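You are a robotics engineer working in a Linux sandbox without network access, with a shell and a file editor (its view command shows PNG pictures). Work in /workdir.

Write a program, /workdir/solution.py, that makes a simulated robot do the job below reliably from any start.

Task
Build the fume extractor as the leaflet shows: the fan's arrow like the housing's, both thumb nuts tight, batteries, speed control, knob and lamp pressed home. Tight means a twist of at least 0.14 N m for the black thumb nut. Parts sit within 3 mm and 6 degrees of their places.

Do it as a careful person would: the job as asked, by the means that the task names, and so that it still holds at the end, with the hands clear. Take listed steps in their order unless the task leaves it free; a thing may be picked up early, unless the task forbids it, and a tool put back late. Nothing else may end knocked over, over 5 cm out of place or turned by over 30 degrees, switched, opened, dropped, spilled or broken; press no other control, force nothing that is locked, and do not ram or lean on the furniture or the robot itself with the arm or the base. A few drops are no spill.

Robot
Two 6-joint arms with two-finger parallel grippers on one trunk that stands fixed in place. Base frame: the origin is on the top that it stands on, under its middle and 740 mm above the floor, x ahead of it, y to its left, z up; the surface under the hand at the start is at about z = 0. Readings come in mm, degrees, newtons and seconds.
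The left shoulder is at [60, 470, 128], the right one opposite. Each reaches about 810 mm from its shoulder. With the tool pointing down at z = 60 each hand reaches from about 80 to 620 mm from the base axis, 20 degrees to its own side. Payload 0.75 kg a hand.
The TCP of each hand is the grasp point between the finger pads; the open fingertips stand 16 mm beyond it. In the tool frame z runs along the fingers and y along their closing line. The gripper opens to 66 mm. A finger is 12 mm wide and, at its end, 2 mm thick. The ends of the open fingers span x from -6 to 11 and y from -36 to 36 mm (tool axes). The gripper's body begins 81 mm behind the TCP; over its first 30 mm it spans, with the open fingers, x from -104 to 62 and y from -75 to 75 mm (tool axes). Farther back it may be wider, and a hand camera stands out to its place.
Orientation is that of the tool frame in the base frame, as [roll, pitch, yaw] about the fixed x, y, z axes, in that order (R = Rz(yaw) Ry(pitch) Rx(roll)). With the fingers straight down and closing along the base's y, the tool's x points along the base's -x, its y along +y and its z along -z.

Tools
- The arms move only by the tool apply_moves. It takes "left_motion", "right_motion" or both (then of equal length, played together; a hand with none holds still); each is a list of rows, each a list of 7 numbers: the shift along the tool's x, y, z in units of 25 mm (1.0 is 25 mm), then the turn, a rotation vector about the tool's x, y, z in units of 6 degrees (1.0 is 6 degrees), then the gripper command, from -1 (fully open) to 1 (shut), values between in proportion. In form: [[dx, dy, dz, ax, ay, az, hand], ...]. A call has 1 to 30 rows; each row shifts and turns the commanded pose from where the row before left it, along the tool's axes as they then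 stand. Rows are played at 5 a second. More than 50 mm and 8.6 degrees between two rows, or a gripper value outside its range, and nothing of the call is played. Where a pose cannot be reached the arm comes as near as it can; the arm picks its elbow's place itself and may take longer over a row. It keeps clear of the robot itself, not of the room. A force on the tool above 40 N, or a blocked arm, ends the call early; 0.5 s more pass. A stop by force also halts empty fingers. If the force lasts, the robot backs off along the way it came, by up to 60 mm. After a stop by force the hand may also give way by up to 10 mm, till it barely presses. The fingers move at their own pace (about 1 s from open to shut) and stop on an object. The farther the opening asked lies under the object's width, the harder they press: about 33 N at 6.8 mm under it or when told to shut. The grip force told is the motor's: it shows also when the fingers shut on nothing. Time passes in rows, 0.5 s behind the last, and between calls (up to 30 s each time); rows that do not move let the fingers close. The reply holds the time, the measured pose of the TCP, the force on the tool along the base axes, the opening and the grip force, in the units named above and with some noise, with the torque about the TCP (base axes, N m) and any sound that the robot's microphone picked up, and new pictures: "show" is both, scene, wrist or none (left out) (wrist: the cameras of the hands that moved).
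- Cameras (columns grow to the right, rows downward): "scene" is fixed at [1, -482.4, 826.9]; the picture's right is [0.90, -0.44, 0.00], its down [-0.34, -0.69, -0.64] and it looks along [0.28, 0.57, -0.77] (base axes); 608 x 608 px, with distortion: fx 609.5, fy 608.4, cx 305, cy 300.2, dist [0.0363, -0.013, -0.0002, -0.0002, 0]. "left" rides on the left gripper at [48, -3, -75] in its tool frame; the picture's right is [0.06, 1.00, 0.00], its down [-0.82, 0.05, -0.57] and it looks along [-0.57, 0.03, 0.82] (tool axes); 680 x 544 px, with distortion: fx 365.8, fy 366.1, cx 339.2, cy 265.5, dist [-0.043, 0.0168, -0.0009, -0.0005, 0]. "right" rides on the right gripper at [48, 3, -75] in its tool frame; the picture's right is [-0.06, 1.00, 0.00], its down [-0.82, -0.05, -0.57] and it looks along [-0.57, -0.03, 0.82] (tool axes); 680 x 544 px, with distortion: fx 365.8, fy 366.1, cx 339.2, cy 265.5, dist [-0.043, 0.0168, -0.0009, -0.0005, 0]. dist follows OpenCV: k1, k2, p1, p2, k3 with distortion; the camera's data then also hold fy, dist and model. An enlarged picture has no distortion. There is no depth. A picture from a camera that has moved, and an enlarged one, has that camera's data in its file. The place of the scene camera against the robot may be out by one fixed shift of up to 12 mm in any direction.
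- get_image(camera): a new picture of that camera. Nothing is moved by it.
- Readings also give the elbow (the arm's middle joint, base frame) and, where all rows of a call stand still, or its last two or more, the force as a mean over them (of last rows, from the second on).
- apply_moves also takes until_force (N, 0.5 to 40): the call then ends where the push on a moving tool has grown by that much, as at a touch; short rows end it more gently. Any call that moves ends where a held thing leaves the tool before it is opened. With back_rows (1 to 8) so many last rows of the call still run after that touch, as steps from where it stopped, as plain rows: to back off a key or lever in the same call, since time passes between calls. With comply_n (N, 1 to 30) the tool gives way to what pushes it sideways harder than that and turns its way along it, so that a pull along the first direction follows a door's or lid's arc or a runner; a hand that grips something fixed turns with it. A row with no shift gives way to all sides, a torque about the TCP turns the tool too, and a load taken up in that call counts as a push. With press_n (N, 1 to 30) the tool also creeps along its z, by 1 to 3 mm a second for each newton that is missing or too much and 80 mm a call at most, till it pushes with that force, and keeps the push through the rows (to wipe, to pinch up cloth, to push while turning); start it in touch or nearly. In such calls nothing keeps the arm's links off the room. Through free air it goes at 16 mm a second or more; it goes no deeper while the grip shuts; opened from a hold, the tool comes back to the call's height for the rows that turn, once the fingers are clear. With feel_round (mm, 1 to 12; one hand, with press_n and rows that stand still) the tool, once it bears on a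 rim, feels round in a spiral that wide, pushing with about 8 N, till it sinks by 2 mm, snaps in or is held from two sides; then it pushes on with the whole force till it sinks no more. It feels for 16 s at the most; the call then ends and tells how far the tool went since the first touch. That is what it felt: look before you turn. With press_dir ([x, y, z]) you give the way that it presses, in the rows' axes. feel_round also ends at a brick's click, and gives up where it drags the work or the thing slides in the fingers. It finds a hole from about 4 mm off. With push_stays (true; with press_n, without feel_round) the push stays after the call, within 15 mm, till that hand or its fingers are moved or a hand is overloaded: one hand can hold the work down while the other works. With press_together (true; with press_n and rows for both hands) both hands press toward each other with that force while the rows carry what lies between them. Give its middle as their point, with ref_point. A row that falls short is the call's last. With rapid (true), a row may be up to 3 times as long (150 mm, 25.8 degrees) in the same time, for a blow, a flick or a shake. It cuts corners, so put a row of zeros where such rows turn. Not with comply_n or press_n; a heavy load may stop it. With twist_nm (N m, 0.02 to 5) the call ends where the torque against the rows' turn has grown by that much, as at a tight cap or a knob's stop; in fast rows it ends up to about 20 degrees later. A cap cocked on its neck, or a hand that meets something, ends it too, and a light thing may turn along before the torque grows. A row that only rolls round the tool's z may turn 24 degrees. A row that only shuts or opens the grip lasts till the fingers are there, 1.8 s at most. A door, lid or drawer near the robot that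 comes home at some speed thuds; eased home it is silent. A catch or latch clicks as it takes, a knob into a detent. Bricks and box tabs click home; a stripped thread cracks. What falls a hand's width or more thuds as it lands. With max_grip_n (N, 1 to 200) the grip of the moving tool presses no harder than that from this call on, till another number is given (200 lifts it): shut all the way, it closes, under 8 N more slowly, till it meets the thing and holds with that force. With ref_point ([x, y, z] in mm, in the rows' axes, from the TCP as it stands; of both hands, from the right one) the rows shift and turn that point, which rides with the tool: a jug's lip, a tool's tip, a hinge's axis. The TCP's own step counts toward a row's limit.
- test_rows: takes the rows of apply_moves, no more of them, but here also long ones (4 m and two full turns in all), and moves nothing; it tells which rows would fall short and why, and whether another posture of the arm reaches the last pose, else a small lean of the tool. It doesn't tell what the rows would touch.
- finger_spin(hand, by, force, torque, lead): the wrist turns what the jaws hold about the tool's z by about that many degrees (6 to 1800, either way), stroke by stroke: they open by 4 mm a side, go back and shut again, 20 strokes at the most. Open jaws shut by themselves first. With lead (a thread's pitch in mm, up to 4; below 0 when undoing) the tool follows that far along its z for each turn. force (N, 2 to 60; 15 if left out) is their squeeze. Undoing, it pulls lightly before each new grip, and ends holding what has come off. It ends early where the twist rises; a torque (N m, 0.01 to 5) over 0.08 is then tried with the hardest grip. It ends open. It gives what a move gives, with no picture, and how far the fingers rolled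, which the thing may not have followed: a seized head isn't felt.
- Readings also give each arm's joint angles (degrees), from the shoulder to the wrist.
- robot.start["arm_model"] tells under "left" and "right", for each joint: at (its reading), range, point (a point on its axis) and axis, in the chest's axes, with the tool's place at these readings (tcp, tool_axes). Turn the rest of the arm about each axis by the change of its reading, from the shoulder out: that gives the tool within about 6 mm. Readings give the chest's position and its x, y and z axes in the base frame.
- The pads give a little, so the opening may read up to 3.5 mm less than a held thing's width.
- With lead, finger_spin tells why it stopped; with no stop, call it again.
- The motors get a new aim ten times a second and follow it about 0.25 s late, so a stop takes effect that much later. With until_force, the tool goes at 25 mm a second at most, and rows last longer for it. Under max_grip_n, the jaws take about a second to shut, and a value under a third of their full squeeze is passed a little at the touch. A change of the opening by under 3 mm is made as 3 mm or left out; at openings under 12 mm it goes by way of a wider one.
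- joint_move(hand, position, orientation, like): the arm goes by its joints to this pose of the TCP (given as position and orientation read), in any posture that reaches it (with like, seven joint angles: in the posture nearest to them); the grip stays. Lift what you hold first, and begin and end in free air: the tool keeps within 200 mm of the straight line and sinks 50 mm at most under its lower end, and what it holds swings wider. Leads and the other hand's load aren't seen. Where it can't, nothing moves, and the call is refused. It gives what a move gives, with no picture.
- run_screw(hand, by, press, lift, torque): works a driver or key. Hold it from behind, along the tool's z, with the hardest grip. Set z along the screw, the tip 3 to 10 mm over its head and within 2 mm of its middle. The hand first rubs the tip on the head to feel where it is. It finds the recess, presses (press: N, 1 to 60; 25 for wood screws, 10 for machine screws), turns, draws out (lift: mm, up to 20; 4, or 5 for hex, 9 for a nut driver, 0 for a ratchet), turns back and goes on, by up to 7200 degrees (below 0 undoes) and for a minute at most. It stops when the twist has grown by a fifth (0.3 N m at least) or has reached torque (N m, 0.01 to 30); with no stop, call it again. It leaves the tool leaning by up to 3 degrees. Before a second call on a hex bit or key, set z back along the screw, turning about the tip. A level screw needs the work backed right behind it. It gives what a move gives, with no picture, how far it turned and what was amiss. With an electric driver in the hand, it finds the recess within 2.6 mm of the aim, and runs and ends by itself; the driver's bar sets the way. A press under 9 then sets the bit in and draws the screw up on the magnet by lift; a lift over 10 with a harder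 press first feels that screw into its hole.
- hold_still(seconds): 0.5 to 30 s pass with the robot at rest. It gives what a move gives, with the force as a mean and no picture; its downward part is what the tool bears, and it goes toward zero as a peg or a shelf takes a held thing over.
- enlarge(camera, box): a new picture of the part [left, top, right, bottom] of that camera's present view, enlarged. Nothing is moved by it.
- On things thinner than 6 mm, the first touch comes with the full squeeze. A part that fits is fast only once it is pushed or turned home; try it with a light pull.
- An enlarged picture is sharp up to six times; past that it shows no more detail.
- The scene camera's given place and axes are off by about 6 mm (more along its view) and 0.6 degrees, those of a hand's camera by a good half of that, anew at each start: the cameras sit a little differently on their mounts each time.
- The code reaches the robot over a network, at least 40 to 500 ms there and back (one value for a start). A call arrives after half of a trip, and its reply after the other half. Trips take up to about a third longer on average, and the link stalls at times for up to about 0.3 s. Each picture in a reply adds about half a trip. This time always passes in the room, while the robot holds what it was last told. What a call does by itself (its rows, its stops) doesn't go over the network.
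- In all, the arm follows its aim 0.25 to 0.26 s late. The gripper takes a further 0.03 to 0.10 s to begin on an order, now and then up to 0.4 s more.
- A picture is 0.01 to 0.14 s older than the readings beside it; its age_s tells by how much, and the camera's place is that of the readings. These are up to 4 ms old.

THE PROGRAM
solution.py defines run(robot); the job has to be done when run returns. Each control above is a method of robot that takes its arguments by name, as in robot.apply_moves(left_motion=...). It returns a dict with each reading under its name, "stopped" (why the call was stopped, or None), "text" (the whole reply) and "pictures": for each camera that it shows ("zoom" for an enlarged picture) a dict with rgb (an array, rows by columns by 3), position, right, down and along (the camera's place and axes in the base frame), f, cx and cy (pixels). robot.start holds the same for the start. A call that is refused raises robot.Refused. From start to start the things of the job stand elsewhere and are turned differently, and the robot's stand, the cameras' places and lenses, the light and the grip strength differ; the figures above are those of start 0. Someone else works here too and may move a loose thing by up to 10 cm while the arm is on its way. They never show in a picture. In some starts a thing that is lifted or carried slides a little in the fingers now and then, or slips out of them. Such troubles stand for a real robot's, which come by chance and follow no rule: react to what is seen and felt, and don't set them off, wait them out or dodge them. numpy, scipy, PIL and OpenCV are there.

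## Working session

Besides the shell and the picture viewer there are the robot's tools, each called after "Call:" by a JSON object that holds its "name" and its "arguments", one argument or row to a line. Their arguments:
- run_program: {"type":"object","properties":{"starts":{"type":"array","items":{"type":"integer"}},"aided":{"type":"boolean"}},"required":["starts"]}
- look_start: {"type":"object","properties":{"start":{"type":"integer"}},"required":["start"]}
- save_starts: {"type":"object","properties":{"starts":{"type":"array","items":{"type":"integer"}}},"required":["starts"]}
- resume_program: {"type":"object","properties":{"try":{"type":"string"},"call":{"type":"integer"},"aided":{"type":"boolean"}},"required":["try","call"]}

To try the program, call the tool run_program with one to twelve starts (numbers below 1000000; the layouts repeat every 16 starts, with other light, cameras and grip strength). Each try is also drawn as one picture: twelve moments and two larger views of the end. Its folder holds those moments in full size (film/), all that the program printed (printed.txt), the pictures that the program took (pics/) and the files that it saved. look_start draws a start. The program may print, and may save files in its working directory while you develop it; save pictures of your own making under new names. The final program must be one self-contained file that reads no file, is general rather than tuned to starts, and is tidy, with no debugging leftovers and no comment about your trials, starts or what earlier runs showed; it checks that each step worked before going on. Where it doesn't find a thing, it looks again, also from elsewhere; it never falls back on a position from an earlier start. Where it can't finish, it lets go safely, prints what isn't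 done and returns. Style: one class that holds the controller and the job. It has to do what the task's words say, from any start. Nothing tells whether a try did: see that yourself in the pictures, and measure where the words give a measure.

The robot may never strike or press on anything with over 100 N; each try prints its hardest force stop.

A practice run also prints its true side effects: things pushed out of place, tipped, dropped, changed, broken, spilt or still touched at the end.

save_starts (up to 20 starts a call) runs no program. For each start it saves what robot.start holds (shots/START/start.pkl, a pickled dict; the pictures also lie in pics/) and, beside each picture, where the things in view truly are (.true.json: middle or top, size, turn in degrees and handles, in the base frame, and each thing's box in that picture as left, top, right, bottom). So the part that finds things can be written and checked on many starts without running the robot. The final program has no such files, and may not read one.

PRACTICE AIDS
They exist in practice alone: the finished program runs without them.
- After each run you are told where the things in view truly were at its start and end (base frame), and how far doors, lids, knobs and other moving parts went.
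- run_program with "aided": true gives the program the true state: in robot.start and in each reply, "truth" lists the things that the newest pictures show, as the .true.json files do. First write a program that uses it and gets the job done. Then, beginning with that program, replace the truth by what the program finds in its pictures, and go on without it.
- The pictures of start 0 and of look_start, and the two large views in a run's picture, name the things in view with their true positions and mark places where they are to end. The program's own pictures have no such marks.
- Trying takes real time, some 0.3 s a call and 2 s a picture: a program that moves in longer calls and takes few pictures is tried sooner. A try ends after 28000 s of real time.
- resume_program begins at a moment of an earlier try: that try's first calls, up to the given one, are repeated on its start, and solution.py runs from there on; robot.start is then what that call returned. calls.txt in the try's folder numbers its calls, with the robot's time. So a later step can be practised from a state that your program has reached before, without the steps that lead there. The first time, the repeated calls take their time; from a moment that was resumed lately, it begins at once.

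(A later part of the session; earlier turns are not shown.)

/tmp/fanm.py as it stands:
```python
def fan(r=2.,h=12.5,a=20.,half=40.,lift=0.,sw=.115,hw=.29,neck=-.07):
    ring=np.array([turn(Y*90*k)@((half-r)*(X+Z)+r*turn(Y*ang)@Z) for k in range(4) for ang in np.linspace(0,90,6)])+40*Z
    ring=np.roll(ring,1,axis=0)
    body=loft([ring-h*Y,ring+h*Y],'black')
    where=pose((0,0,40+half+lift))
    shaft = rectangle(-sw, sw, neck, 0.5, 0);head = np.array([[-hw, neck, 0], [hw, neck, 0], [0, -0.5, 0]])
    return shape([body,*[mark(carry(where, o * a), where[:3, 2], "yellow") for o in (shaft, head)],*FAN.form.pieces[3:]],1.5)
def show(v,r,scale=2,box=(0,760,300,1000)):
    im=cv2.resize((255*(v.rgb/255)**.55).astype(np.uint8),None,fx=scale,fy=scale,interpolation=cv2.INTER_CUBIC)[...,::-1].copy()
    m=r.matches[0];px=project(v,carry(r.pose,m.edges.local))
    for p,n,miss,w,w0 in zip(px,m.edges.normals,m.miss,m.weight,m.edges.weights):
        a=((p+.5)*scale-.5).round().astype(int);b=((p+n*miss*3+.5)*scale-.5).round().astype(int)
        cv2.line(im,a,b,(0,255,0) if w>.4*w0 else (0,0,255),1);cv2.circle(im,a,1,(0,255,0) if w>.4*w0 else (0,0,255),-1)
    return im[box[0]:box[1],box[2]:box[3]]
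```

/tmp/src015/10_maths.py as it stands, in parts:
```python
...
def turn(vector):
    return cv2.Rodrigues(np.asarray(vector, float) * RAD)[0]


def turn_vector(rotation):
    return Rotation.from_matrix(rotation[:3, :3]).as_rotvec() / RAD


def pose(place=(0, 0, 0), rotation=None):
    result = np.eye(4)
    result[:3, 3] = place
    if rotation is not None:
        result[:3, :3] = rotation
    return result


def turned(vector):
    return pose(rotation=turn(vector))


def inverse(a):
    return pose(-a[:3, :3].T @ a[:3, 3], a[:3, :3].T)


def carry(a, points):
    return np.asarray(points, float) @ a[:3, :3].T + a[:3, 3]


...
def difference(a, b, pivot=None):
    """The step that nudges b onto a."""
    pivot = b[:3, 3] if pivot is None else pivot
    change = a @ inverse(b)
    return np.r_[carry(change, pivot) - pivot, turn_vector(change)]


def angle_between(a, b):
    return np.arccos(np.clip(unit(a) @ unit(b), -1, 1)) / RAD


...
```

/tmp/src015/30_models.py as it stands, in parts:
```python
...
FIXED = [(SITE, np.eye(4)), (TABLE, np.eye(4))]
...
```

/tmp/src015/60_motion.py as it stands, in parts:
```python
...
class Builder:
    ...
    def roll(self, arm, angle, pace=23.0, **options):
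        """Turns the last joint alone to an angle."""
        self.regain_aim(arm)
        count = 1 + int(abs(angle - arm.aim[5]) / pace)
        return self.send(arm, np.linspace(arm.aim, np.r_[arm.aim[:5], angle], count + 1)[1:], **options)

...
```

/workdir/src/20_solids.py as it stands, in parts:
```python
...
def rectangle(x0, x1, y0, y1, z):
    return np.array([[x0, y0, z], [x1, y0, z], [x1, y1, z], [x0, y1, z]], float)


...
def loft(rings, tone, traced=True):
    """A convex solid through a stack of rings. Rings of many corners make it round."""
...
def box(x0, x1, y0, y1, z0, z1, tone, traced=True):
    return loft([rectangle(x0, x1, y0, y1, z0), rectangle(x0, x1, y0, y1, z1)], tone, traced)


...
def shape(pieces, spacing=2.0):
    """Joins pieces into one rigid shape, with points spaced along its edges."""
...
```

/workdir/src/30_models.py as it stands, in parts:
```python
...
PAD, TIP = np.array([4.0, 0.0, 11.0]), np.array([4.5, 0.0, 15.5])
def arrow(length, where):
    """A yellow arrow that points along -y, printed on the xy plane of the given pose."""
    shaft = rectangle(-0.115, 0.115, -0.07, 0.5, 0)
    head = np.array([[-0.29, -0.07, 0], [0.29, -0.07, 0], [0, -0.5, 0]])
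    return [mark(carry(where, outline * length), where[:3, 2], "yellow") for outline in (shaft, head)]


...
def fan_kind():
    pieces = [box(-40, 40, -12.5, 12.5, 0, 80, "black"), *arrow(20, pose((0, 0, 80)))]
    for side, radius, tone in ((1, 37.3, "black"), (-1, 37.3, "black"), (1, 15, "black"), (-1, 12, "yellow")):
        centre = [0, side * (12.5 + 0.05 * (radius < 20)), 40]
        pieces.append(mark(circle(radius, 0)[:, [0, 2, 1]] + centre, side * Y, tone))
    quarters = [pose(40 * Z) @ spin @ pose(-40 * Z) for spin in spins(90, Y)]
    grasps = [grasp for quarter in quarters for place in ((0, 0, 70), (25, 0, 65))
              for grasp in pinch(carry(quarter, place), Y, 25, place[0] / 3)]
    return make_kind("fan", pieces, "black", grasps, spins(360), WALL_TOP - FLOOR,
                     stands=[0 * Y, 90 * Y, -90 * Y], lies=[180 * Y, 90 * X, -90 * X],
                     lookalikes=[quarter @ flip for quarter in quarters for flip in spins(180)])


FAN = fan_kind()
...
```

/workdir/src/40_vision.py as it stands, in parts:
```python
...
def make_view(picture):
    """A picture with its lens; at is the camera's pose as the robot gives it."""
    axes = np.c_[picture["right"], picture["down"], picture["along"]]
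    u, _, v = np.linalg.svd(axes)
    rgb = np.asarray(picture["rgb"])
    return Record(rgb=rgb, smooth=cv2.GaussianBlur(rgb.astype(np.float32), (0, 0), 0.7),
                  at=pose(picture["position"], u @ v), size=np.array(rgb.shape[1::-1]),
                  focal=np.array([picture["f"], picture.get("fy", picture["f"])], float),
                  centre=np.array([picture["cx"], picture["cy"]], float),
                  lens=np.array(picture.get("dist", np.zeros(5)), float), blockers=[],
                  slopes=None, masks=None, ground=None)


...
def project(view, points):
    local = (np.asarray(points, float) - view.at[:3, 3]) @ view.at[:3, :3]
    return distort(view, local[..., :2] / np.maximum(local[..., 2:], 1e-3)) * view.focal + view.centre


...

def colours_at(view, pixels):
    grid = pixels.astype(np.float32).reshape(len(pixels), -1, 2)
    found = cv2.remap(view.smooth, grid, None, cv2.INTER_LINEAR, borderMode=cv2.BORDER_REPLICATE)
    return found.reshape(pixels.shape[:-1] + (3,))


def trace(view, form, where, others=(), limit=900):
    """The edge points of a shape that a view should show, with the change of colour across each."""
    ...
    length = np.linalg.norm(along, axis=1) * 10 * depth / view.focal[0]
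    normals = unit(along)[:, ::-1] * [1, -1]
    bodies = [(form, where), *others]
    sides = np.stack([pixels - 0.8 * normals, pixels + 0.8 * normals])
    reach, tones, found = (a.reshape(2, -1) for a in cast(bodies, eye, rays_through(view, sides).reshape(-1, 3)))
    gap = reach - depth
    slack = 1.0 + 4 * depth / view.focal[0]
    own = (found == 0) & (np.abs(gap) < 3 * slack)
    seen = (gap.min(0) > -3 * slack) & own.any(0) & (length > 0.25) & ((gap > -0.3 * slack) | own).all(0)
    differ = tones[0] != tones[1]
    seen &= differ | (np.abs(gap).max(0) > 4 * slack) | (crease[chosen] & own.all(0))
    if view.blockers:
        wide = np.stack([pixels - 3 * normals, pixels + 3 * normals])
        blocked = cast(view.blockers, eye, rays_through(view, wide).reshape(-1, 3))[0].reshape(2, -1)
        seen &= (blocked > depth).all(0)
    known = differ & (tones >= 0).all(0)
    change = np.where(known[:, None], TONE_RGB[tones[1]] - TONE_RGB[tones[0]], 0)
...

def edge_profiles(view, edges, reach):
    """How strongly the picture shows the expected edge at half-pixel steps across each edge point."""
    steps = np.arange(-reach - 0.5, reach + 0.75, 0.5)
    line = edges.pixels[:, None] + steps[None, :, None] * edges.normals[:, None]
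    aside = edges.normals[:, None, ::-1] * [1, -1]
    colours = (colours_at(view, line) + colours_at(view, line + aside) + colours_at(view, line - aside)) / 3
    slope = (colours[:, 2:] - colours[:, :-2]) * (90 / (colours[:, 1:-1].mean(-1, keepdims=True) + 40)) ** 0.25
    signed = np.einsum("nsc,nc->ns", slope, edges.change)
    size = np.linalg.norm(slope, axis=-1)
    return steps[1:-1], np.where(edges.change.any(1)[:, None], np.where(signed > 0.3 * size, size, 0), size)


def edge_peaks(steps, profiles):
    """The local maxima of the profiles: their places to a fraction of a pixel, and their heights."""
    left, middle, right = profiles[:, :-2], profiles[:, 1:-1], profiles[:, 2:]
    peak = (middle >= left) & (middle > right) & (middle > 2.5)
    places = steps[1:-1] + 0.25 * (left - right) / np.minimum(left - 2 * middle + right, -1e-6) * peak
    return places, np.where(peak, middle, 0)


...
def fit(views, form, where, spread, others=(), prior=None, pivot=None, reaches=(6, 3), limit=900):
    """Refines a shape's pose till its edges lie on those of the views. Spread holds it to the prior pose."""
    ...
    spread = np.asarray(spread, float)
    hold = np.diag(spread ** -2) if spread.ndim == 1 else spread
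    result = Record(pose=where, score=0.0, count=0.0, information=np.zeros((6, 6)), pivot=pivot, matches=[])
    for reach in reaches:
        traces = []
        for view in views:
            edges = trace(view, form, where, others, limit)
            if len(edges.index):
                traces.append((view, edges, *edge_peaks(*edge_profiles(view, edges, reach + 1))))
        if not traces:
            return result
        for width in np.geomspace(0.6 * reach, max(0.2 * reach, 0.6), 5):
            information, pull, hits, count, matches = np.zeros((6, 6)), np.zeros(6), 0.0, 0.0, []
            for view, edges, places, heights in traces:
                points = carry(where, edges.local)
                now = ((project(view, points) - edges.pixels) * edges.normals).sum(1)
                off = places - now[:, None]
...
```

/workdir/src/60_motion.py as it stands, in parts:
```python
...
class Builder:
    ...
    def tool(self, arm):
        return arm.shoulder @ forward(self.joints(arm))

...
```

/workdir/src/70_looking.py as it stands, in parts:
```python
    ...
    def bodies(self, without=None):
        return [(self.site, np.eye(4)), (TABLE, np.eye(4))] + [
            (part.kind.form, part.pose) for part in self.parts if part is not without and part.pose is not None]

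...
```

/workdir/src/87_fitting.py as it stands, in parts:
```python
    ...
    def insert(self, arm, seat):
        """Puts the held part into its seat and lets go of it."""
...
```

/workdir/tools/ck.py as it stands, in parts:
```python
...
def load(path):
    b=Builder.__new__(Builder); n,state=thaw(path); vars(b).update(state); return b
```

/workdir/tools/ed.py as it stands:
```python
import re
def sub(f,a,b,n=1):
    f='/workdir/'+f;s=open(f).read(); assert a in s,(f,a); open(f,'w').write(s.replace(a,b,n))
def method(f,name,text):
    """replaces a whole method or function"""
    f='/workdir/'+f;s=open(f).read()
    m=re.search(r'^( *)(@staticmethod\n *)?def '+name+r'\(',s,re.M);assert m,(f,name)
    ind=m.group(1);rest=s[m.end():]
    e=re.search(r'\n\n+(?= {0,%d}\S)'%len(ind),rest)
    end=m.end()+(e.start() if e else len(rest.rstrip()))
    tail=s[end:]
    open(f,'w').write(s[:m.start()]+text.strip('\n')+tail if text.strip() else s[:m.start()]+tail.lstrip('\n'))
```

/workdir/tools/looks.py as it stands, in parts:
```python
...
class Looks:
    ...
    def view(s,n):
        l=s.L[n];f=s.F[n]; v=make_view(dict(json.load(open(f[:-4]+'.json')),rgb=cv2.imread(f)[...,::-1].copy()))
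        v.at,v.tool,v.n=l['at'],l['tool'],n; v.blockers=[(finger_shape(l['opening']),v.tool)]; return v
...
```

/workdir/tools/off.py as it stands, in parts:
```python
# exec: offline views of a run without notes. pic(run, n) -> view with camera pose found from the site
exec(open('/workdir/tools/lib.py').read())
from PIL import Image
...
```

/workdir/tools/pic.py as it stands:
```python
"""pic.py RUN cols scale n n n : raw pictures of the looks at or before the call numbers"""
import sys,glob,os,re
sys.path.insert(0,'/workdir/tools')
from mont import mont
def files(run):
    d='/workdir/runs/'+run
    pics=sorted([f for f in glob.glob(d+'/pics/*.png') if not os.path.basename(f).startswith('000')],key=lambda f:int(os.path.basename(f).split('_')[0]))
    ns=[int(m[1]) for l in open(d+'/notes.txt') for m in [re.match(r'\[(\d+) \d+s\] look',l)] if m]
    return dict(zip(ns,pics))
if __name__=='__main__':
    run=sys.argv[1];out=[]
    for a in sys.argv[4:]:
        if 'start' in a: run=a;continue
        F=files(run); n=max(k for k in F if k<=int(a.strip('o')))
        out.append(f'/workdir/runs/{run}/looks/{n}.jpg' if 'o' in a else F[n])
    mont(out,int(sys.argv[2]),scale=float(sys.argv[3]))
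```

```bash
cd /workdir && python3 - <<'EOF'
import sys;sys.path.insert(0,'/workdir/tools')
from ed import sub,method
f='src/40_vision.py'
sub(f,'slopes=None, masks=None, ground=None)','backdrop=None, slopes=None, masks=None, ground=None)')
sub(f,'''def colours_at(view, pixels):
    grid = pixels.astype(np.float32).reshape(len(pixels), -1, 2)
    found = cv2.remap(view.smooth, grid, None, cv2.INTER_LINEAR, borderMode=cv2.BORDER_REPLICATE)
    return found.reshape(pixels.shape[:-1] + (3,))
''','''def sampled(picture, pixels):
    return cv2.remap(picture, pixels.astype(np.float32), None, cv2.INTER_LINEAR, borderMode=cv2.BORDER_REPLICATE)
''')
method(f,'edge_profiles','''
def doubled(normals):
    """Vectors at twice the angle of some normals, which makes opposite ones equal."""
    return np.c_[normals[:, 0] ** 2 - normals[:, 1] ** 2, 2 * normals[:, 0] * normals[:, 1]]


def backdrop_of(view, bodies):
    """A picture of the edges between the tones of some bodies, which holds their doubled normals."""
    picture = np.zeros((*view.size[::-1], 2), np.float32)
    for index, (form, where) in enumerate(bodies):
        edges = trace(view, form, where, bodies[:index] + bodies[index + 1:], 4000)
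        pixels, normals = edges.pixels[~edges.plain], edges.normals[~edges.plain]
        for pixel, (u, v), value in zip(pixels, normals, doubled(normals).tolist()):
            cv2.line(picture, *np.int32(16 * (pixel + np.outer([-3, 3], [v, -u]))).tolist(), value, 2, shift=4)
    return picture
''')
method(f,'edge_peaks','''
def edge_peaks(view, edges, reach):
    """Where the picture shows the expected edge across each edge point, to a fraction of a pixel, and how strongly.
    Edges of the view's backdrop, if it has one, hardly count."""
    steps = np.arange(-reach - 0.5, reach + 0.75, 0.5)
    line = edges.pixels[:, None] + steps[None, :, None] * edges.normals[:, None]
    colours = sum(sampled(view.smooth, line + side * edges.normals[:, None, ::-1] * [1, -1]) for side in (-1, 0, 1)) / 3
    slope = (colours[:, 2:] - colours[:, :-2]) * (90 / (colours[:, 1:-1].mean(-1, keepdims=True) + 40)) ** 0.25
    size = np.linalg.norm(slope, axis=-1)
    size[edges.change.any(1)[:, None] & (np.einsum("nsc,nc->ns", slope, edges.change) <= 0.3 * size)] = 0
    left, middle, right = size[:, :-2], size[:, 1:-1], size[:, 2:]
    peak = (middle >= left) & (middle > right) & (middle > 2.5)
    places, heights = steps[2:-2] + 0.25 * (left - right) / np.minimum(left - 2 * middle + right, -1e-6) * peak, middle
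    if view.backdrop is not None:
        known = np.einsum("nsk,nk->ns", sampled(view.backdrop, line[:, 2:-2]), doubled(edges.normals)) > 0.7
        heights = np.where(known, 1.5, heights)
    return places, heights * peak
''')
sub(f,'*edge_peaks(*edge_profiles(view, edges, reach + 1))','*edge_peaks(view, edges, reach + 1)')
EOF
grep -n "colours_at\|edge_profiles\|cKDTree\|optimize" src/*.py dev/*.py | head
cat > /tmp/t.py <<'EOF'
exec(open('/workdir/tools/off.py').read());exec(open('/tmp/fanm.py').read())
data=pickle.load(open('/tmp/fan.pkl','rb'));ims=[]
def best(v,form):
    pad=carry(v.tool,PAD);res=[]
    for tw in (-4,0,4):
      for sl in (-3,0,3):
        for y in (-3,0):
          st=pose(pad+Z*sl+Y*y)@turned(Y*tw)@pose((0,0,-70))
          res.append(fit([v],form,st,[5,2,5,2,6,2],FIXED,pivot=pad,reaches=(14,8,5,3)))
    return max(res,key=lambda r:r.score*r.count**.25)
f=fan();P=[]
for run,n,v in data:
    t=time.time();v.backdrop=backdrop_of(v,FIXED);t=time.time()-t
    r=best(v,f);print('  ',n,'%.2f %.0f'%(r.score,r.count),r.pose[:3,3],turn_vector(r.pose),'foot in hand',carry(inverse(v.tool)@r.pose,(0,0,0)),round(t,2))
    if n in(143,114): ims.append(show(v,r))
cv2.imwrite('/tmp/b.png',np.hstack(ims))
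EOF
python3 /tmp/t.py
```

```text
src/10_maths.py:9:from scipy import ndimage, optimize
src/10_maths.py:10:from scipy.spatial import cKDTree
   141 0.62 116 [  0.45 -28.27 109.2 ] [-0.74 -0.26 -0.19] foot in hand [10.54 -3.47 73.71] 0.06
   143 0.59 118 [  0.66 -28.9   93.79] [-0.7  -0.22  0.02] foot in hand [10.51 -3.85 73.76] 0.07
   154 0.64 113 [ -1.94 -27.03  97.92] [0.26 0.12 0.45] foot in hand [16.28 -3.72 69.32] 0.04
   174 0.63 115 [ -2.58 -27.78  96.36] [ 0.59 -0.76 -0.33] foot in hand [16.57 -4.03 68.87] 0.05
   200 0.58 114 [  3.34 -28.88  93.79] [ 0.27 -1.72 -0.32] foot in hand [12.43 -3.5  71.83] 0.09
   112 0.63 110 [  1.18 -28.39 110.33] [-1.12 -0.35 -0.44] foot in hand [13.11 -5.36 75.39] 0.04
   114 0.60 110 [  2.68 -28.51  96.06] [-0.87 -1.39 -0.43] foot in hand [13.15 -5.38 75.35] 0.04
   120 0.59 110 [  5.5  -27.16  94.15] [-0.49 -2.91 -0.78] foot in hand [12.92 -5.38 75.46] 0.05
   149 0.58 110 [  4.61 -27.33  95.12] [-0.43 -2.77 -0.56] foot in hand [12.74 -5.1  75.41] 0.07
   178 0.61 109 [  5.68 -29.14  94.27] [-0.52 -3.57 -0.96] foot in hand [12.37 -4.64 75.51] 0.04
```

View /tmp/b.png

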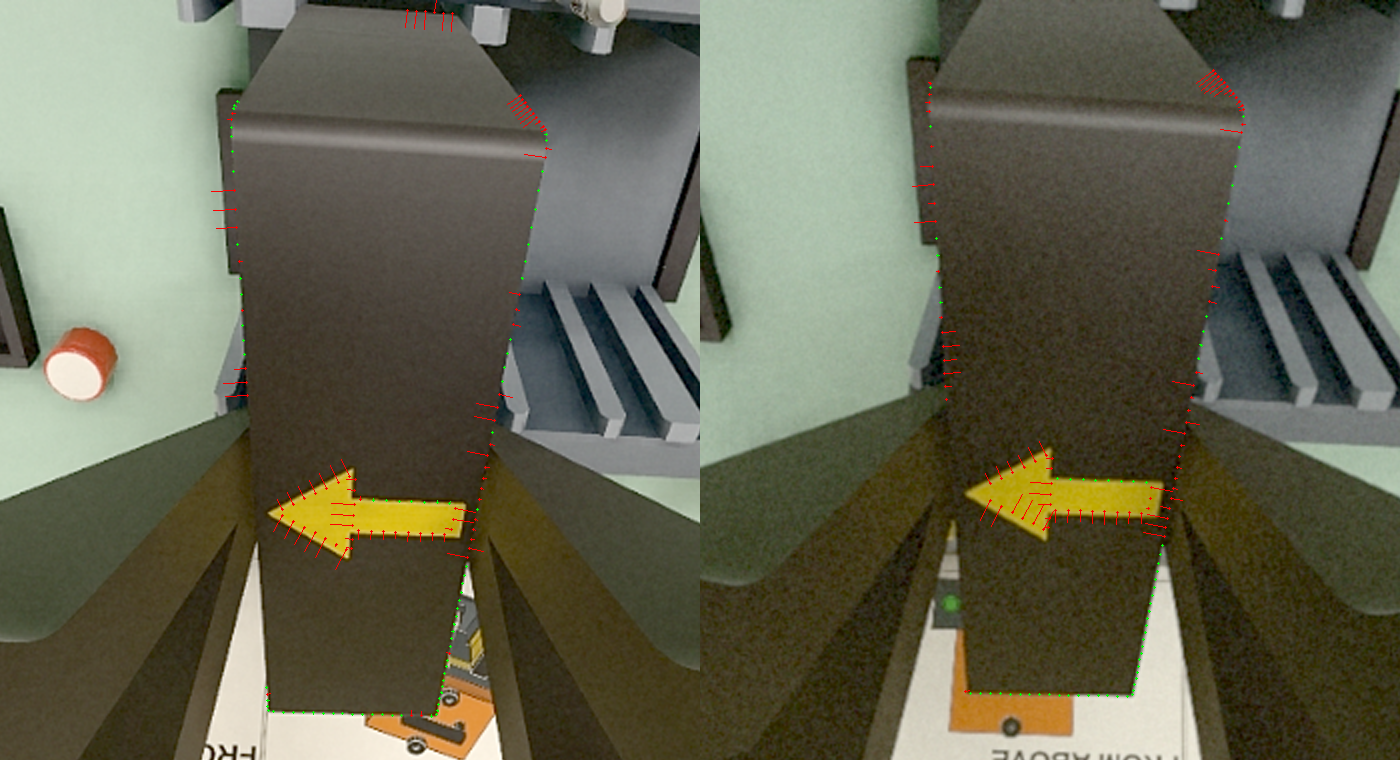

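```bash
cd /workdir && sed -i 's/^from scipy import ndimage, optimize/from scipy import ndimage/; /cKDTree/d' src/10_maths.py && sed -i '1a from scipy import optimize' tools/lib.py && cat > /tmp/t.py <<'EOF'
exec(open('/workdir/tools/looks.py').read());exec(open('/tmp/fanm.py').read())
data=[]
for run in sorted(os.listdir('/workdir/runs')):
    if run[:3] in('020','018','017') and os.path.exists(f'/workdir/runs/{run}/looks.pkl'):
        K=Looks(run)
        for n,L in K.L.items():
            if L['held'] and L['held'][0]==0 and 'bring' in L['stack'] and 'insert' in L['stack']:
                v=K.view(n);o=K.bodies(n,0);v.backdrop=backdrop_of(v,o);data.append((v,L['tool']@L['held'][1],o,run,n))
pickle.dump([(slim_,W,o[1:],run,n) for (slim_,W,o,run,n) in data],open('/tmp/fan2.pkl','wb')) if 0 else 0
best=dict(r=2.,h=12.5,a=20.,half=40.,lift=0.,sw=.115,hw=.29,neck=-.07)
P=[d[1] for d in data]
def sc(upd=False,**k):
    f=fan(**k);rs=[fit([v],f,p,[2,2,2,2,2,2],o,reaches=(6,3),limit=600) for (v,W,o,_,_),p in zip(data,P)]
    if upd:
        for i,r in enumerate(rs): P[i]=r.pose
        return rs
    return np.mean([r.score for r in rs])
sc(True,**best)
for rep in range(2):
  for key,st in dict(sw=.008,hw=.015,neck=.012,a=.25,lift=.2,h=.08,r=.5).items():
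    vals=best[key]+st*np.arange(-2,3);s=[sc(**{**best,key:x}) for x in vals];best[key]=vals[np.argmax(s)];print(key,vals.round(3).tolist(),np.round(s,3).tolist())
  rs=sc(True,**best)
print(best)
for r,(v,W,o,run,n) in zip(rs,data): print(run,n,'%.2f %.0f'%(r.score,r.count),difference(r.pose,W,W[:3,3]),'tilt',round(angle_between(v.tool[:3,2],-Z)))
cv2.imwrite('/tmp/b.png',np.hstack([show(data[i][0],rs[i],2,(0,800,400,900)) for i in (0,5,9)]))
EOF
python3 /tmp/t.py
```

```text
sw [0.099, 0.107, 0.115, 0.123, 0.131] [0.625, 0.625, 0.645, 0.679, 0.694]
hw [0.26, 0.275, 0.29, 0.305, 0.32] [0.694, 0.693, 0.694, 0.694, 0.696]
neck [-0.094, -0.082, -0.07, -0.058, -0.046] [0.718, 0.72, 0.696, 0.673, 0.667]
a [19.5, 19.75, 20.0, 20.25, 20.5] [0.709, 0.714, 0.72, 0.724, 0.731]
lift [-0.4, -0.2, 0.0, 0.2, 0.4] [0.768, 0.77, 0.731, 0.732, 0.728]
h [12.34, 12.42, 12.5, 12.58, 12.66] [0.779, 0.783, 0.77, 0.748, 0.725]
r [1.0, 1.5, 2.0, 2.5, 3.0] [0.773, 0.782, 0.783, 0.773, 0.761]
sw [0.115, 0.123, 0.131, 0.139, 0.147] [0.792, 0.79, 0.786, 0.776, 0.765]
hw [0.29, 0.305, 0.32, 0.335, 0.35] [0.775, 0.784, 0.792, 0.796, 0.796]
neck [-0.106, -0.094, -0.082, -0.07, -0.058] [0.772, 0.784, 0.796, 0.79, 0.779]
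a [20.0, 20.25, 20.5, 20.75, 21.0] [0.79, 0.792, 0.796, 0.797, 0.796]
lift [-0.6, -0.4, -0.2, 0.0, 0.2] [0.803, 0.803, 0.797, 0.762, 0.759]
h [12.26, 12.34, 12.42, 12.5, 12.58] [0.782, 0.8, 0.803, 0.788, 0.762]
r [1.0, 1.5, 2.0, 2.5, 3.0] [0.788, 0.797, 0.803, 0.79, 0.774]
{'r': np.float64(2.0), 'h': np.float64(12.42), 'a': np.float64(20.75), 'half': 40.0, 'lift': np.float64(-0.6000000000000001), 'sw': np.float64(0.115), 'hw': np.float64(0.35), 'neck': np.float64(-0.082)}
017_start1 79 0.87 90 [ 0.57 -0.14  0.71  0.15 -0.46 -0.09] tilt 8
017_start10 87 0.81 81 [ 0.58  0.77  1.25  0.61 -0.22  0.38] tilt 8
017_start2 77 0.71 93 [-0.3  -0.17  1.55 -0.37  0.46  0.12] tilt 8
017_start4 81 0.70 111 [-0.6  -1.04  1.78 -0.89  0.31 -0.01] tilt 7
017_start6 50 0.85 109 [-0.48 -0.15 -3.83  0.08  0.72 -0.53] tilt 12
017_start9 65 0.94 109 [-1.59 -0.09  2.27  0.28  1.35 -0.03] tilt 19
018_start16 77 0.79 80 [ 0.34 -1.12  1.14 -0.68 -1.18 -0.38] tilt 7
018_start19 52 0.87 90 [ 0.08 -0.88 -1.16 -0.65 -0.05  0.02] tilt 7
018_start21 55 0.69 96 [ 0.46  0.99  1.48  0.49  0.17 -0.12] tilt 7
018_start23 84 0.86 82 [ 0.45 -0.99  1.4  -0.83  0.03  0.13] tilt 7
018_start24 47 0.90 96 [-0.85  0.39  1.01  0.53  1.26  0.37] tilt 11
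018_start27 54 0.75 93 [0.38 0.42 0.81 0.14 0.07 0.32] tilt 8
020_start28 156 0.79 107 [-1.72  0.76  0.36  0.62  0.76 -0.01] tilt 4
020_start29 56 0.76 86 [ 0.59 -0.78  1.85 -0.56 -1.24  0.16] tilt 8
020_start30 58 0.84 91 [-1.92 -0.29  1.59 -0.14  1.78  0.02] tilt 19
020_start31 65 0.64 87 [ 1.9   0.5  -0.67  0.42  0.07  0.06] tilt 19
020_start39 147 0.82 94 [-0.53 -0.36  1.41 -0.5   0.07 -0.03] tilt 7
020_start40 70 0.89 95 [-1.79  0.41  1.21  0.42  1.82 -0.16] tilt 11
```

View /tmp/b.png

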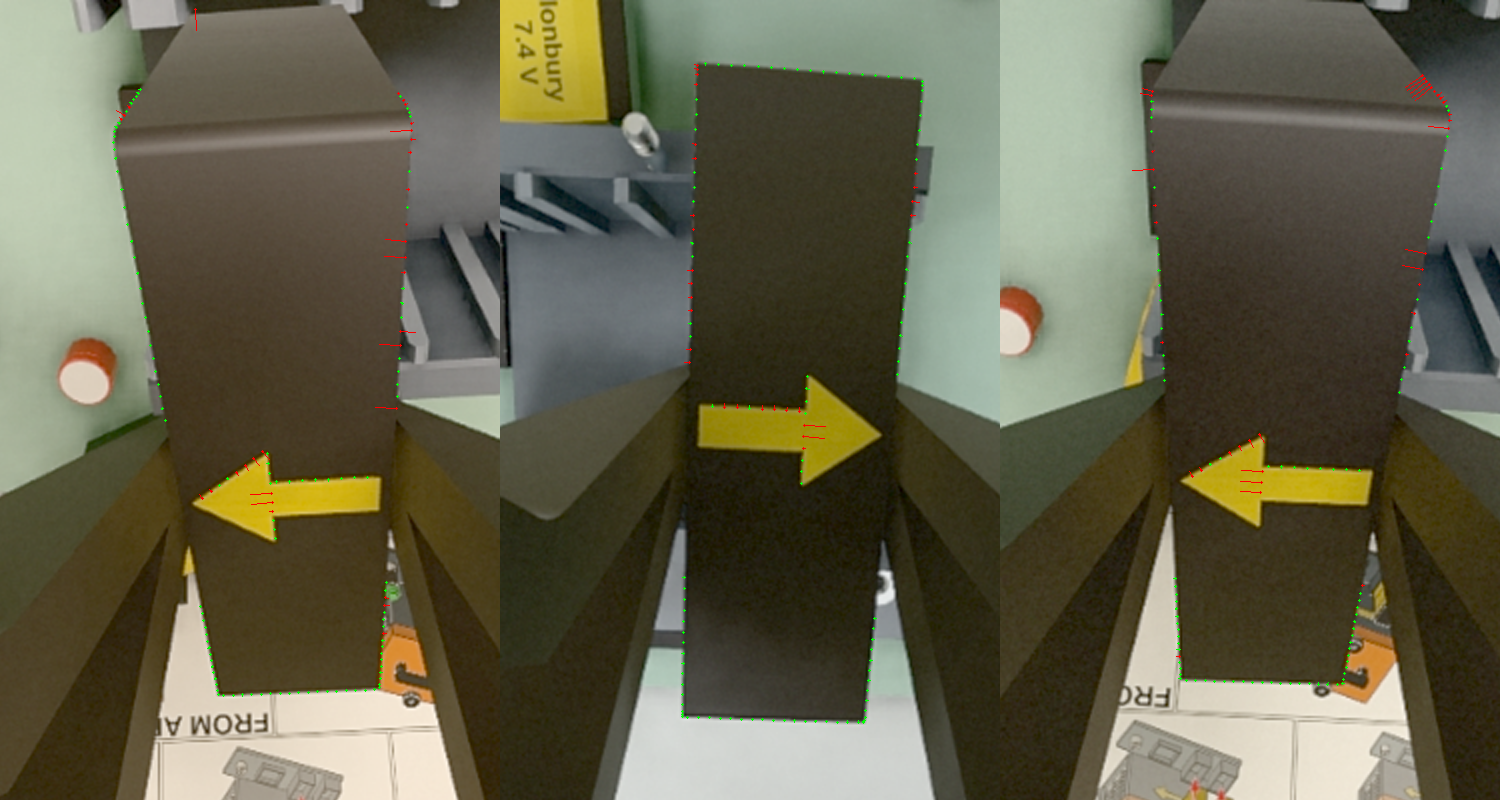

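```bash
cd /workdir && cat > /tmp/t.py <<'EOF'
exec(open('/workdir/tools/looks.py').read());exec(open('/tmp/fanm.py').read())
f=fan(lift=-3,h=12.45);ims=[]
for run in sorted(os.listdir('/workdir/runs')):
    if run[:3] in('020','018','017') and os.path.exists(f'/workdir/runs/{run}/looks.pkl'):
        K=Looks(run)
        for n,L in K.L.items():
            if L['held'] and L['held'][0]==0 and 'bring' in L['stack'] and 'insert' in L['stack']:
                v=K.view(n);o=K.bodies(n,0);v.backdrop=backdrop_of(v,o);W=L['tool']@L['held'][1]
                r=fit([v],f,W,[1,1,2,.5,.5,.5],o,reaches=(8,6,3))
                xs=np.arange(-10,10,.05);ys=np.arange(-14,14,.05);g=np.stack(np.meshgrid(ys,xs),-1)
                pts=np.stack([g[...,1],g[...,0],80+0*g[...,0]],-1)
                im=cv2.remap(v.smooth,project(v,carry(r.pose,pts)).astype(np.float32),None,cv2.INTER_LINEAR)
                y=im[...,0]+im[...,1]-2*im[...,2];m=y>(np.percentile(y,95)+np.median(y))/2
                cols=m.sum(0)*.05;yy=ys[cols>.05];sh=(ys>2)&(ys<8);xc=(m[:,sh]*xs[:,None]).sum()/m[:,sh].sum()
                hd=(ys>-8)&(ys<-3);k=np.polyfit(ys[hd],cols[hd],1);neck=ys[np.diff(cols,prepend=0).argmin()]
                eye=carry(inverse(r.pose),v.at[:3,3])
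                print(run[4:],'%.2f'%r.score,'tail %.2f tip %.2f neck %.2f shaft %.2f head %.2f xc %.2f'%(yy.max(),-k[1]/k[0],neck,cols[sh].mean(),np.polyval(k,neck),xc),'eye',eye-[0,0,80])
EOF
python3 /tmp/t.py
```

```text
start1 0.77 tail 10.90 tip -11.00 neck -1.75 shaft 5.01 head 13.53 xc -0.15 eye [-55.34   1.78  66.44]
start10 0.76 tail 11.10 tip -11.11 neck 11.10 shaft 5.27 head 32.87 xc -0.51 eye [-53.87  -2.3   69.19]
start2 0.62 tail 11.05 tip -11.14 neck -1.65 shaft 5.25 head 14.00 xc 0.14 eye [-56.28  -4.47  64.28]
start4 0.59 tail 11.00 tip -11.20 neck 11.05 shaft 5.21 head 32.14 xc 0.05 eye [-61.53   1.15  71.24]
start6 0.78 tail 10.85 tip -11.18 neck -1.70 shaft 4.90 head 13.46 xc 0.18 eye [25.87  3.49 84.08]
start9 0.88 tail 11.00 tip -11.09 neck -1.75 shaft 4.93 head 13.48 xc 0.31 eye [12.17  4.56 88.84]
start16 0.71 tail 11.05 tip -11.04 neck -1.60 shaft 5.22 head 14.01 xc -1.09 eye [-52.12  -2.01  67.78]
start19 0.77 tail 10.90 tip -10.99 neck -1.70 shaft 5.03 head 13.67 xc -0.19 eye [-53.24   3.65  69.35]
start21 0.61 tail 11.05 tip -11.13 neck -1.65 shaft 5.26 head 13.95 xc 0.15 eye [-55.39  -6.17  61.41]
start23 0.77 tail 11.00 tip -11.01 neck -1.65 shaft 5.09 head 13.78 xc -0.63 eye [-54.75  -2.33  67.44]
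start24 0.82 tail 10.85 tip -11.09 neck -1.80 shaft 4.86 head 13.31 xc 0.44 eye [20.7   3.35 78.73]
start27 0.63 tail 11.05 tip -11.08 neck 11.05 shaft 5.16 head 32.16 xc -0.12 eye [-57.84  -0.49  73.19]
start28 0.75 tail 11.00 tip -11.09 neck -1.60 shaft 5.02 head 13.69 xc 0.23 eye [37.25 -3.07 78.2 ]
start29 0.70 tail 11.20 tip -11.28 neck 11.25 shaft 5.45 head 33.39 xc -1.56 eye [-54.93  -5.23  68.83]
start30 0.76 tail 11.05 tip -11.06 neck -1.60 shaft 4.98 head 13.73 xc 0.49 eye [14.23 -0.27 84.46]
start31 0.54 tail 11.10 tip -11.20 neck -1.60 shaft 5.04 head 13.94 xc 1.69 eye [66.4  -1.94 60.31]
start39 0.70 tail 10.95 tip -11.09 neck -1.70 shaft 5.08 head 13.59 xc 0.01 eye [-55.83   0.15  67.54]
start40 0.81 tail 10.90 tip -11.15 neck -1.70 shaft 4.94 head 13.61 xc 0.40 eye [22.79  5.33 81.56]
```

```bash
cd /workdir && python3 - <<'EOF'
import sys;sys.path.insert(0,'/workdir/tools')
from ed import sub,method
f='src/30_models.py'
sub(f,'''    shaft = rectangle(-0.115, 0.115, -0.07, 0.5, 0)
    head = np.array([[-0.29, -0.07, 0], [0.29, -0.07, 0], [0, -0.5, 0]])''','''    shaft = rectangle(-0.113, 0.113, -0.077, 0.5, 0)
    head = np.array([[-0.305, -0.077, 0], [0.305, -0.077, 0], [0, -0.5, 0]])''')
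sub(f,'''    pieces = [box(-40, 40, -12.5, 12.5, 0, 80, "black"), *arrow(20, pose((0, 0, 80)))]''',
'''    rim = np.roll([turn(Y * corner) @ (38 * (X + Z) + 2 * turn(Y * angle) @ Z) + 40 * Z
                   for corner in range(0, 360, 90) for angle in range(0, 91, 18)], 1, axis=0)
    pieces = [loft([rim - 12.5 * Y, rim + 12.5 * Y], "black"), *arrow(21.9, pose((0, 0, 80.2)))]''')
EOF
cat > /tmp/t.py <<'EOF'
exec(open('/workdir/tools/looks.py').read());exec(open('/tmp/fanm.py').read())
src=open('/workdir/src/40_vision.py').read()
data=[]
for run in sorted(os.listdir('/workdir/runs')):
    if run[:3] in('020','018','017') and os.path.exists(f'/workdir/runs/{run}/looks.pkl'):
        K=Looks(run)
        for n,L in K.L.items():
            if L['held'] and L['held'][0]==0 and 'bring' in L['stack'] and 'insert' in L['stack']:
                v=K.view(n);o=K.bodies(n,0);v.backdrop=backdrop_of(v,o);data.append((v,L['tool']@L['held'][1],o,run,n))
d2=pickle.load(open('/tmp/fan.pkl','rb'))
for lim in ('0.25','0.1'):
    exec(src.replace('length > 0.25','length > '+lim))
    rs=[fit([v],FAN.form,W,[3,3,3,2,4,2],o,reaches=(8,4,3),limit=400) for v,W,o,_,_ in data]
    for r,(v,W,o,run,n) in zip(rs,data): print(run,n,'%.2f %.0f'%(r.score,r.count),difference(r.pose,W,W[:3,3]),'tilt',round(angle_between(v.tool[:3,2],-Z)))
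    for run,n,v in d2:
        v.backdrop=None;v.backdrop=backdrop_of(v,FIXED);pad=carry(v.tool,PAD);res=[]
        for tw in (-4,0,4):
          for sl in (-3,0,3):
            res.append(fit([v],FAN.form,pose(pad+Z*sl-3*Y)@turned(Y*tw)@pose((0,0,-70)),[5,2,5,2,6,2],FIXED,pivot=pad,reaches=(14,8,5,3)))
        r=max(res,key=lambda r:r.score*r.count**.25);print('  ',n,'%.2f %.0f'%(r.score,r.count),r.pose[:3,3],turn_vector(r.pose),'foot in hand',carry(inverse(v.tool)@r.pose,(0,0,0)))
cv2.imwrite('/tmp/b.png',np.hstack([show(data[i][0],rs[i],2,(0,800,400,900)) for i in (2,3,15)]))
EOF
python3 /tmp/t.py
```

```text
017_start1 79 0.84 120 [ 1.26 -0.12  0.4   0.17 -1.03 -0.06] tilt 8
017_start10 87 0.80 110 [ 1.    0.6   1.13  0.52 -0.75  0.28] tilt 8
017_start2 77 0.67 125 [ 0.57 -0.11  1.13 -0.36 -0.22  0.11] tilt 8
017_start4 81 0.71 135 [ 0.15 -0.99  1.4  -0.84 -0.29  0.04] tilt 7
017_start6 50 0.86 135 [-0.84  0.17 -3.99  0.32  1.02 -0.55] tilt 12
017_start9 65 0.94 138 [-1.72  0.26  2.21  0.54  1.46 -0.01] tilt 19
018_start16 77 0.77 109 [ 0.92 -0.69  0.97 -0.4  -1.81 -0.33] tilt 7
018_start19 52 0.88 114 [ 0.67 -0.67 -1.43 -0.49 -0.58  0.06] tilt 7
018_start21 55 0.66 128 [ 1.19  0.98  1.14  0.45 -0.46 -0.16] tilt 7
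018_start23 84 0.88 111 [ 1.09 -0.89  1.12 -0.76 -0.56  0.11] tilt 7
018_start24 47 0.93 123 [-1.48  0.53  0.69  0.65  1.68  0.35] tilt 11
018_start27 54 0.72 125 [ 1.04  0.24  0.53  0.02 -0.49  0.28] tilt 8
020_start28 156 0.80 135 [-2.31  0.52  0.07  0.44  1.21  0.03] tilt 4
020_start29 56 0.69 114 [ 1.1  -0.85  1.52 -0.65 -1.36  0.17] tilt 8
020_start30 58 0.82 121 [-2.15 -0.21  1.3  -0.07  1.81  0.01] tilt 19
020_start31 65 0.74 112 [ 1.43 -0.38 -0.92 -0.25  0.68  0.  ] tilt 19
020_start39 147 0.78 126 [ 0.15 -0.17  1.09 -0.35 -0.47 -0.01] tilt 7
020_start40 70 0.87 122 [-2.33  0.46  0.86  0.47  2.14 -0.17] tilt 11
   141 0.75 123 [  0.47 -28.5  109.19] [-0.91 -0.26 -0.19] foot in hand [10.52 -3.71 73.72]
   143 0.76 120 [  0.56 -29.12  93.86] [-0.85 -0.17  0.02] foot in hand [10.6  -4.07 73.68]
   154 0.75 121 [  4.43 -27.18  94.42] [-0.48 -2.24 -0.08] foot in hand [10.51 -3.91 73.73]
   174 0.73 124 [  4.58 -27.63  92.59] [ 0.06 -3.35 -0.92] foot in hand [10.13 -3.84 73.76]
   200 0.70 129 [  6.37 -28.89  92.27] [ 0.01 -3.12 -0.65] foot in hand [ 9.67 -3.51 73.79]
   112 0.79 114 [  1.12 -28.43 110.34] [-1.15 -0.21 -0.42] foot in hand [13.17 -5.39 75.37]
   114 0.76 114 [  2.59 -28.54  96.08] [-0.91 -1.25 -0.41] foot in hand [13.24 -5.42 75.32]
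   120 0.74 114 [  5.35 -27.11  94.2 ] [-0.45 -2.76 -0.77] foot in hand [13.05 -5.33 75.38]
   149 0.73 113 [  4.5  -27.31  95.15] [-0.43 -2.63 -0.54] foot in hand [12.84 -5.08 75.37]
   178 0.77 112 [  5.6  -29.04  94.27] [-0.46 -3.43 -0.95] foot in hand [12.46 -4.54 75.5 ]
017_start1 79 0.76 136 [ 1.24 -0.34  0.4   0.01 -1.01 -0.07] tilt 8
017_start10 87 0.74 120 [ 1.01  0.57  1.13  0.51 -0.76  0.27] tilt 8
017_start2 77 0.60 140 [ 0.49 -0.23  1.17 -0.44 -0.17  0.12] tilt 8
017_start4 81 0.64 149 [ 0.14 -0.94  1.4  -0.81 -0.28  0.04] tilt 7
017_start6 50 0.86 136 [-0.83  0.17 -3.99  0.32  1.02 -0.55] tilt 12
017_start9 65 0.94 139 [-1.71  0.21  2.2   0.5   1.45 -0.01] tilt 19
018_start16 77 0.71 120 [ 0.93 -0.53  0.97 -0.28 -1.82 -0.32] tilt 7
018_start19 52 0.83 127 [ 0.7  -0.69 -1.46 -0.5  -0.57  0.06] tilt 7
018_start21 55 0.60 143 [ 1.17  0.9   1.15  0.39 -0.45 -0.16] tilt 7
018_start23 84 0.79 124 [ 1.11 -0.86  1.1  -0.74 -0.56  0.11] tilt 7
018_start24 47 0.93 123 [-1.48  0.48  0.68  0.62  1.68  0.35] tilt 11
018_start27 54 0.65 141 [ 0.99  0.36  0.55  0.11 -0.45  0.29] tilt 8
020_start28 156 0.80 135 [-2.3   0.54  0.07  0.45  1.2   0.03] tilt 4
020_start29 56 0.63 126 [ 1.11 -0.87  1.5  -0.66 -1.36  0.17] tilt 8
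020_start30 58 0.82 121 [-2.16 -0.18  1.3  -0.05  1.82 -0.  ] tilt 19
020_start31 65 0.74 112 [ 1.43 -0.38 -0.92 -0.25  0.67  0.  ] tilt 19
020_start39 147 0.71 141 [ 0.13 -0.33  1.1  -0.47 -0.46 -0.01] tilt 7
020_start40 70 0.87 122 [-2.34  0.45  0.86  0.47  2.15 -0.17] tilt 11
   141 0.70 135 [  0.48 -28.58 109.19] [-0.97 -0.27 -0.19] foot in hand [10.5  -3.79 73.73]
   143 0.70 135 [  0.66 -28.85  93.81] [-0.66 -0.21  0.02] foot in hand [10.51 -3.8  73.75]
   154 0.69 134 [  4.41 -27.05  94.44] [-0.38 -2.26 -0.08] foot in hand [10.52 -3.78 73.71]
   174 0.66 139 [  4.49 -27.81  92.62] [-0.07 -3.32 -0.92] foot in hand [10.21 -4.02 73.71]
   200 0.62 146 [  6.44 -28.86  92.23] [ 0.03 -3.13 -0.65] foot in hand [ 9.61 -3.47 73.85]
   112 0.73 125 [  1.12 -28.38 110.33] [-1.12 -0.21 -0.41] foot in hand [13.17 -5.35 75.38]
   114 0.70 125 [  2.6  -28.51  96.07] [-0.88 -1.25 -0.4 ] foot in hand [13.24 -5.38 75.32]
   120 0.68 126 [  5.4  -27.12  94.19] [-0.45 -2.8  -0.76] foot in hand [13.01 -5.34 75.41]
   149 0.67 126 [  4.54 -27.26  95.14] [-0.39 -2.65 -0.55] foot in hand [12.81 -5.03 75.39]
   178 0.70 123 [  5.6  -29.13  94.29] [-0.52 -3.43 -0.95] foot in hand [12.46 -4.64 75.48]
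```

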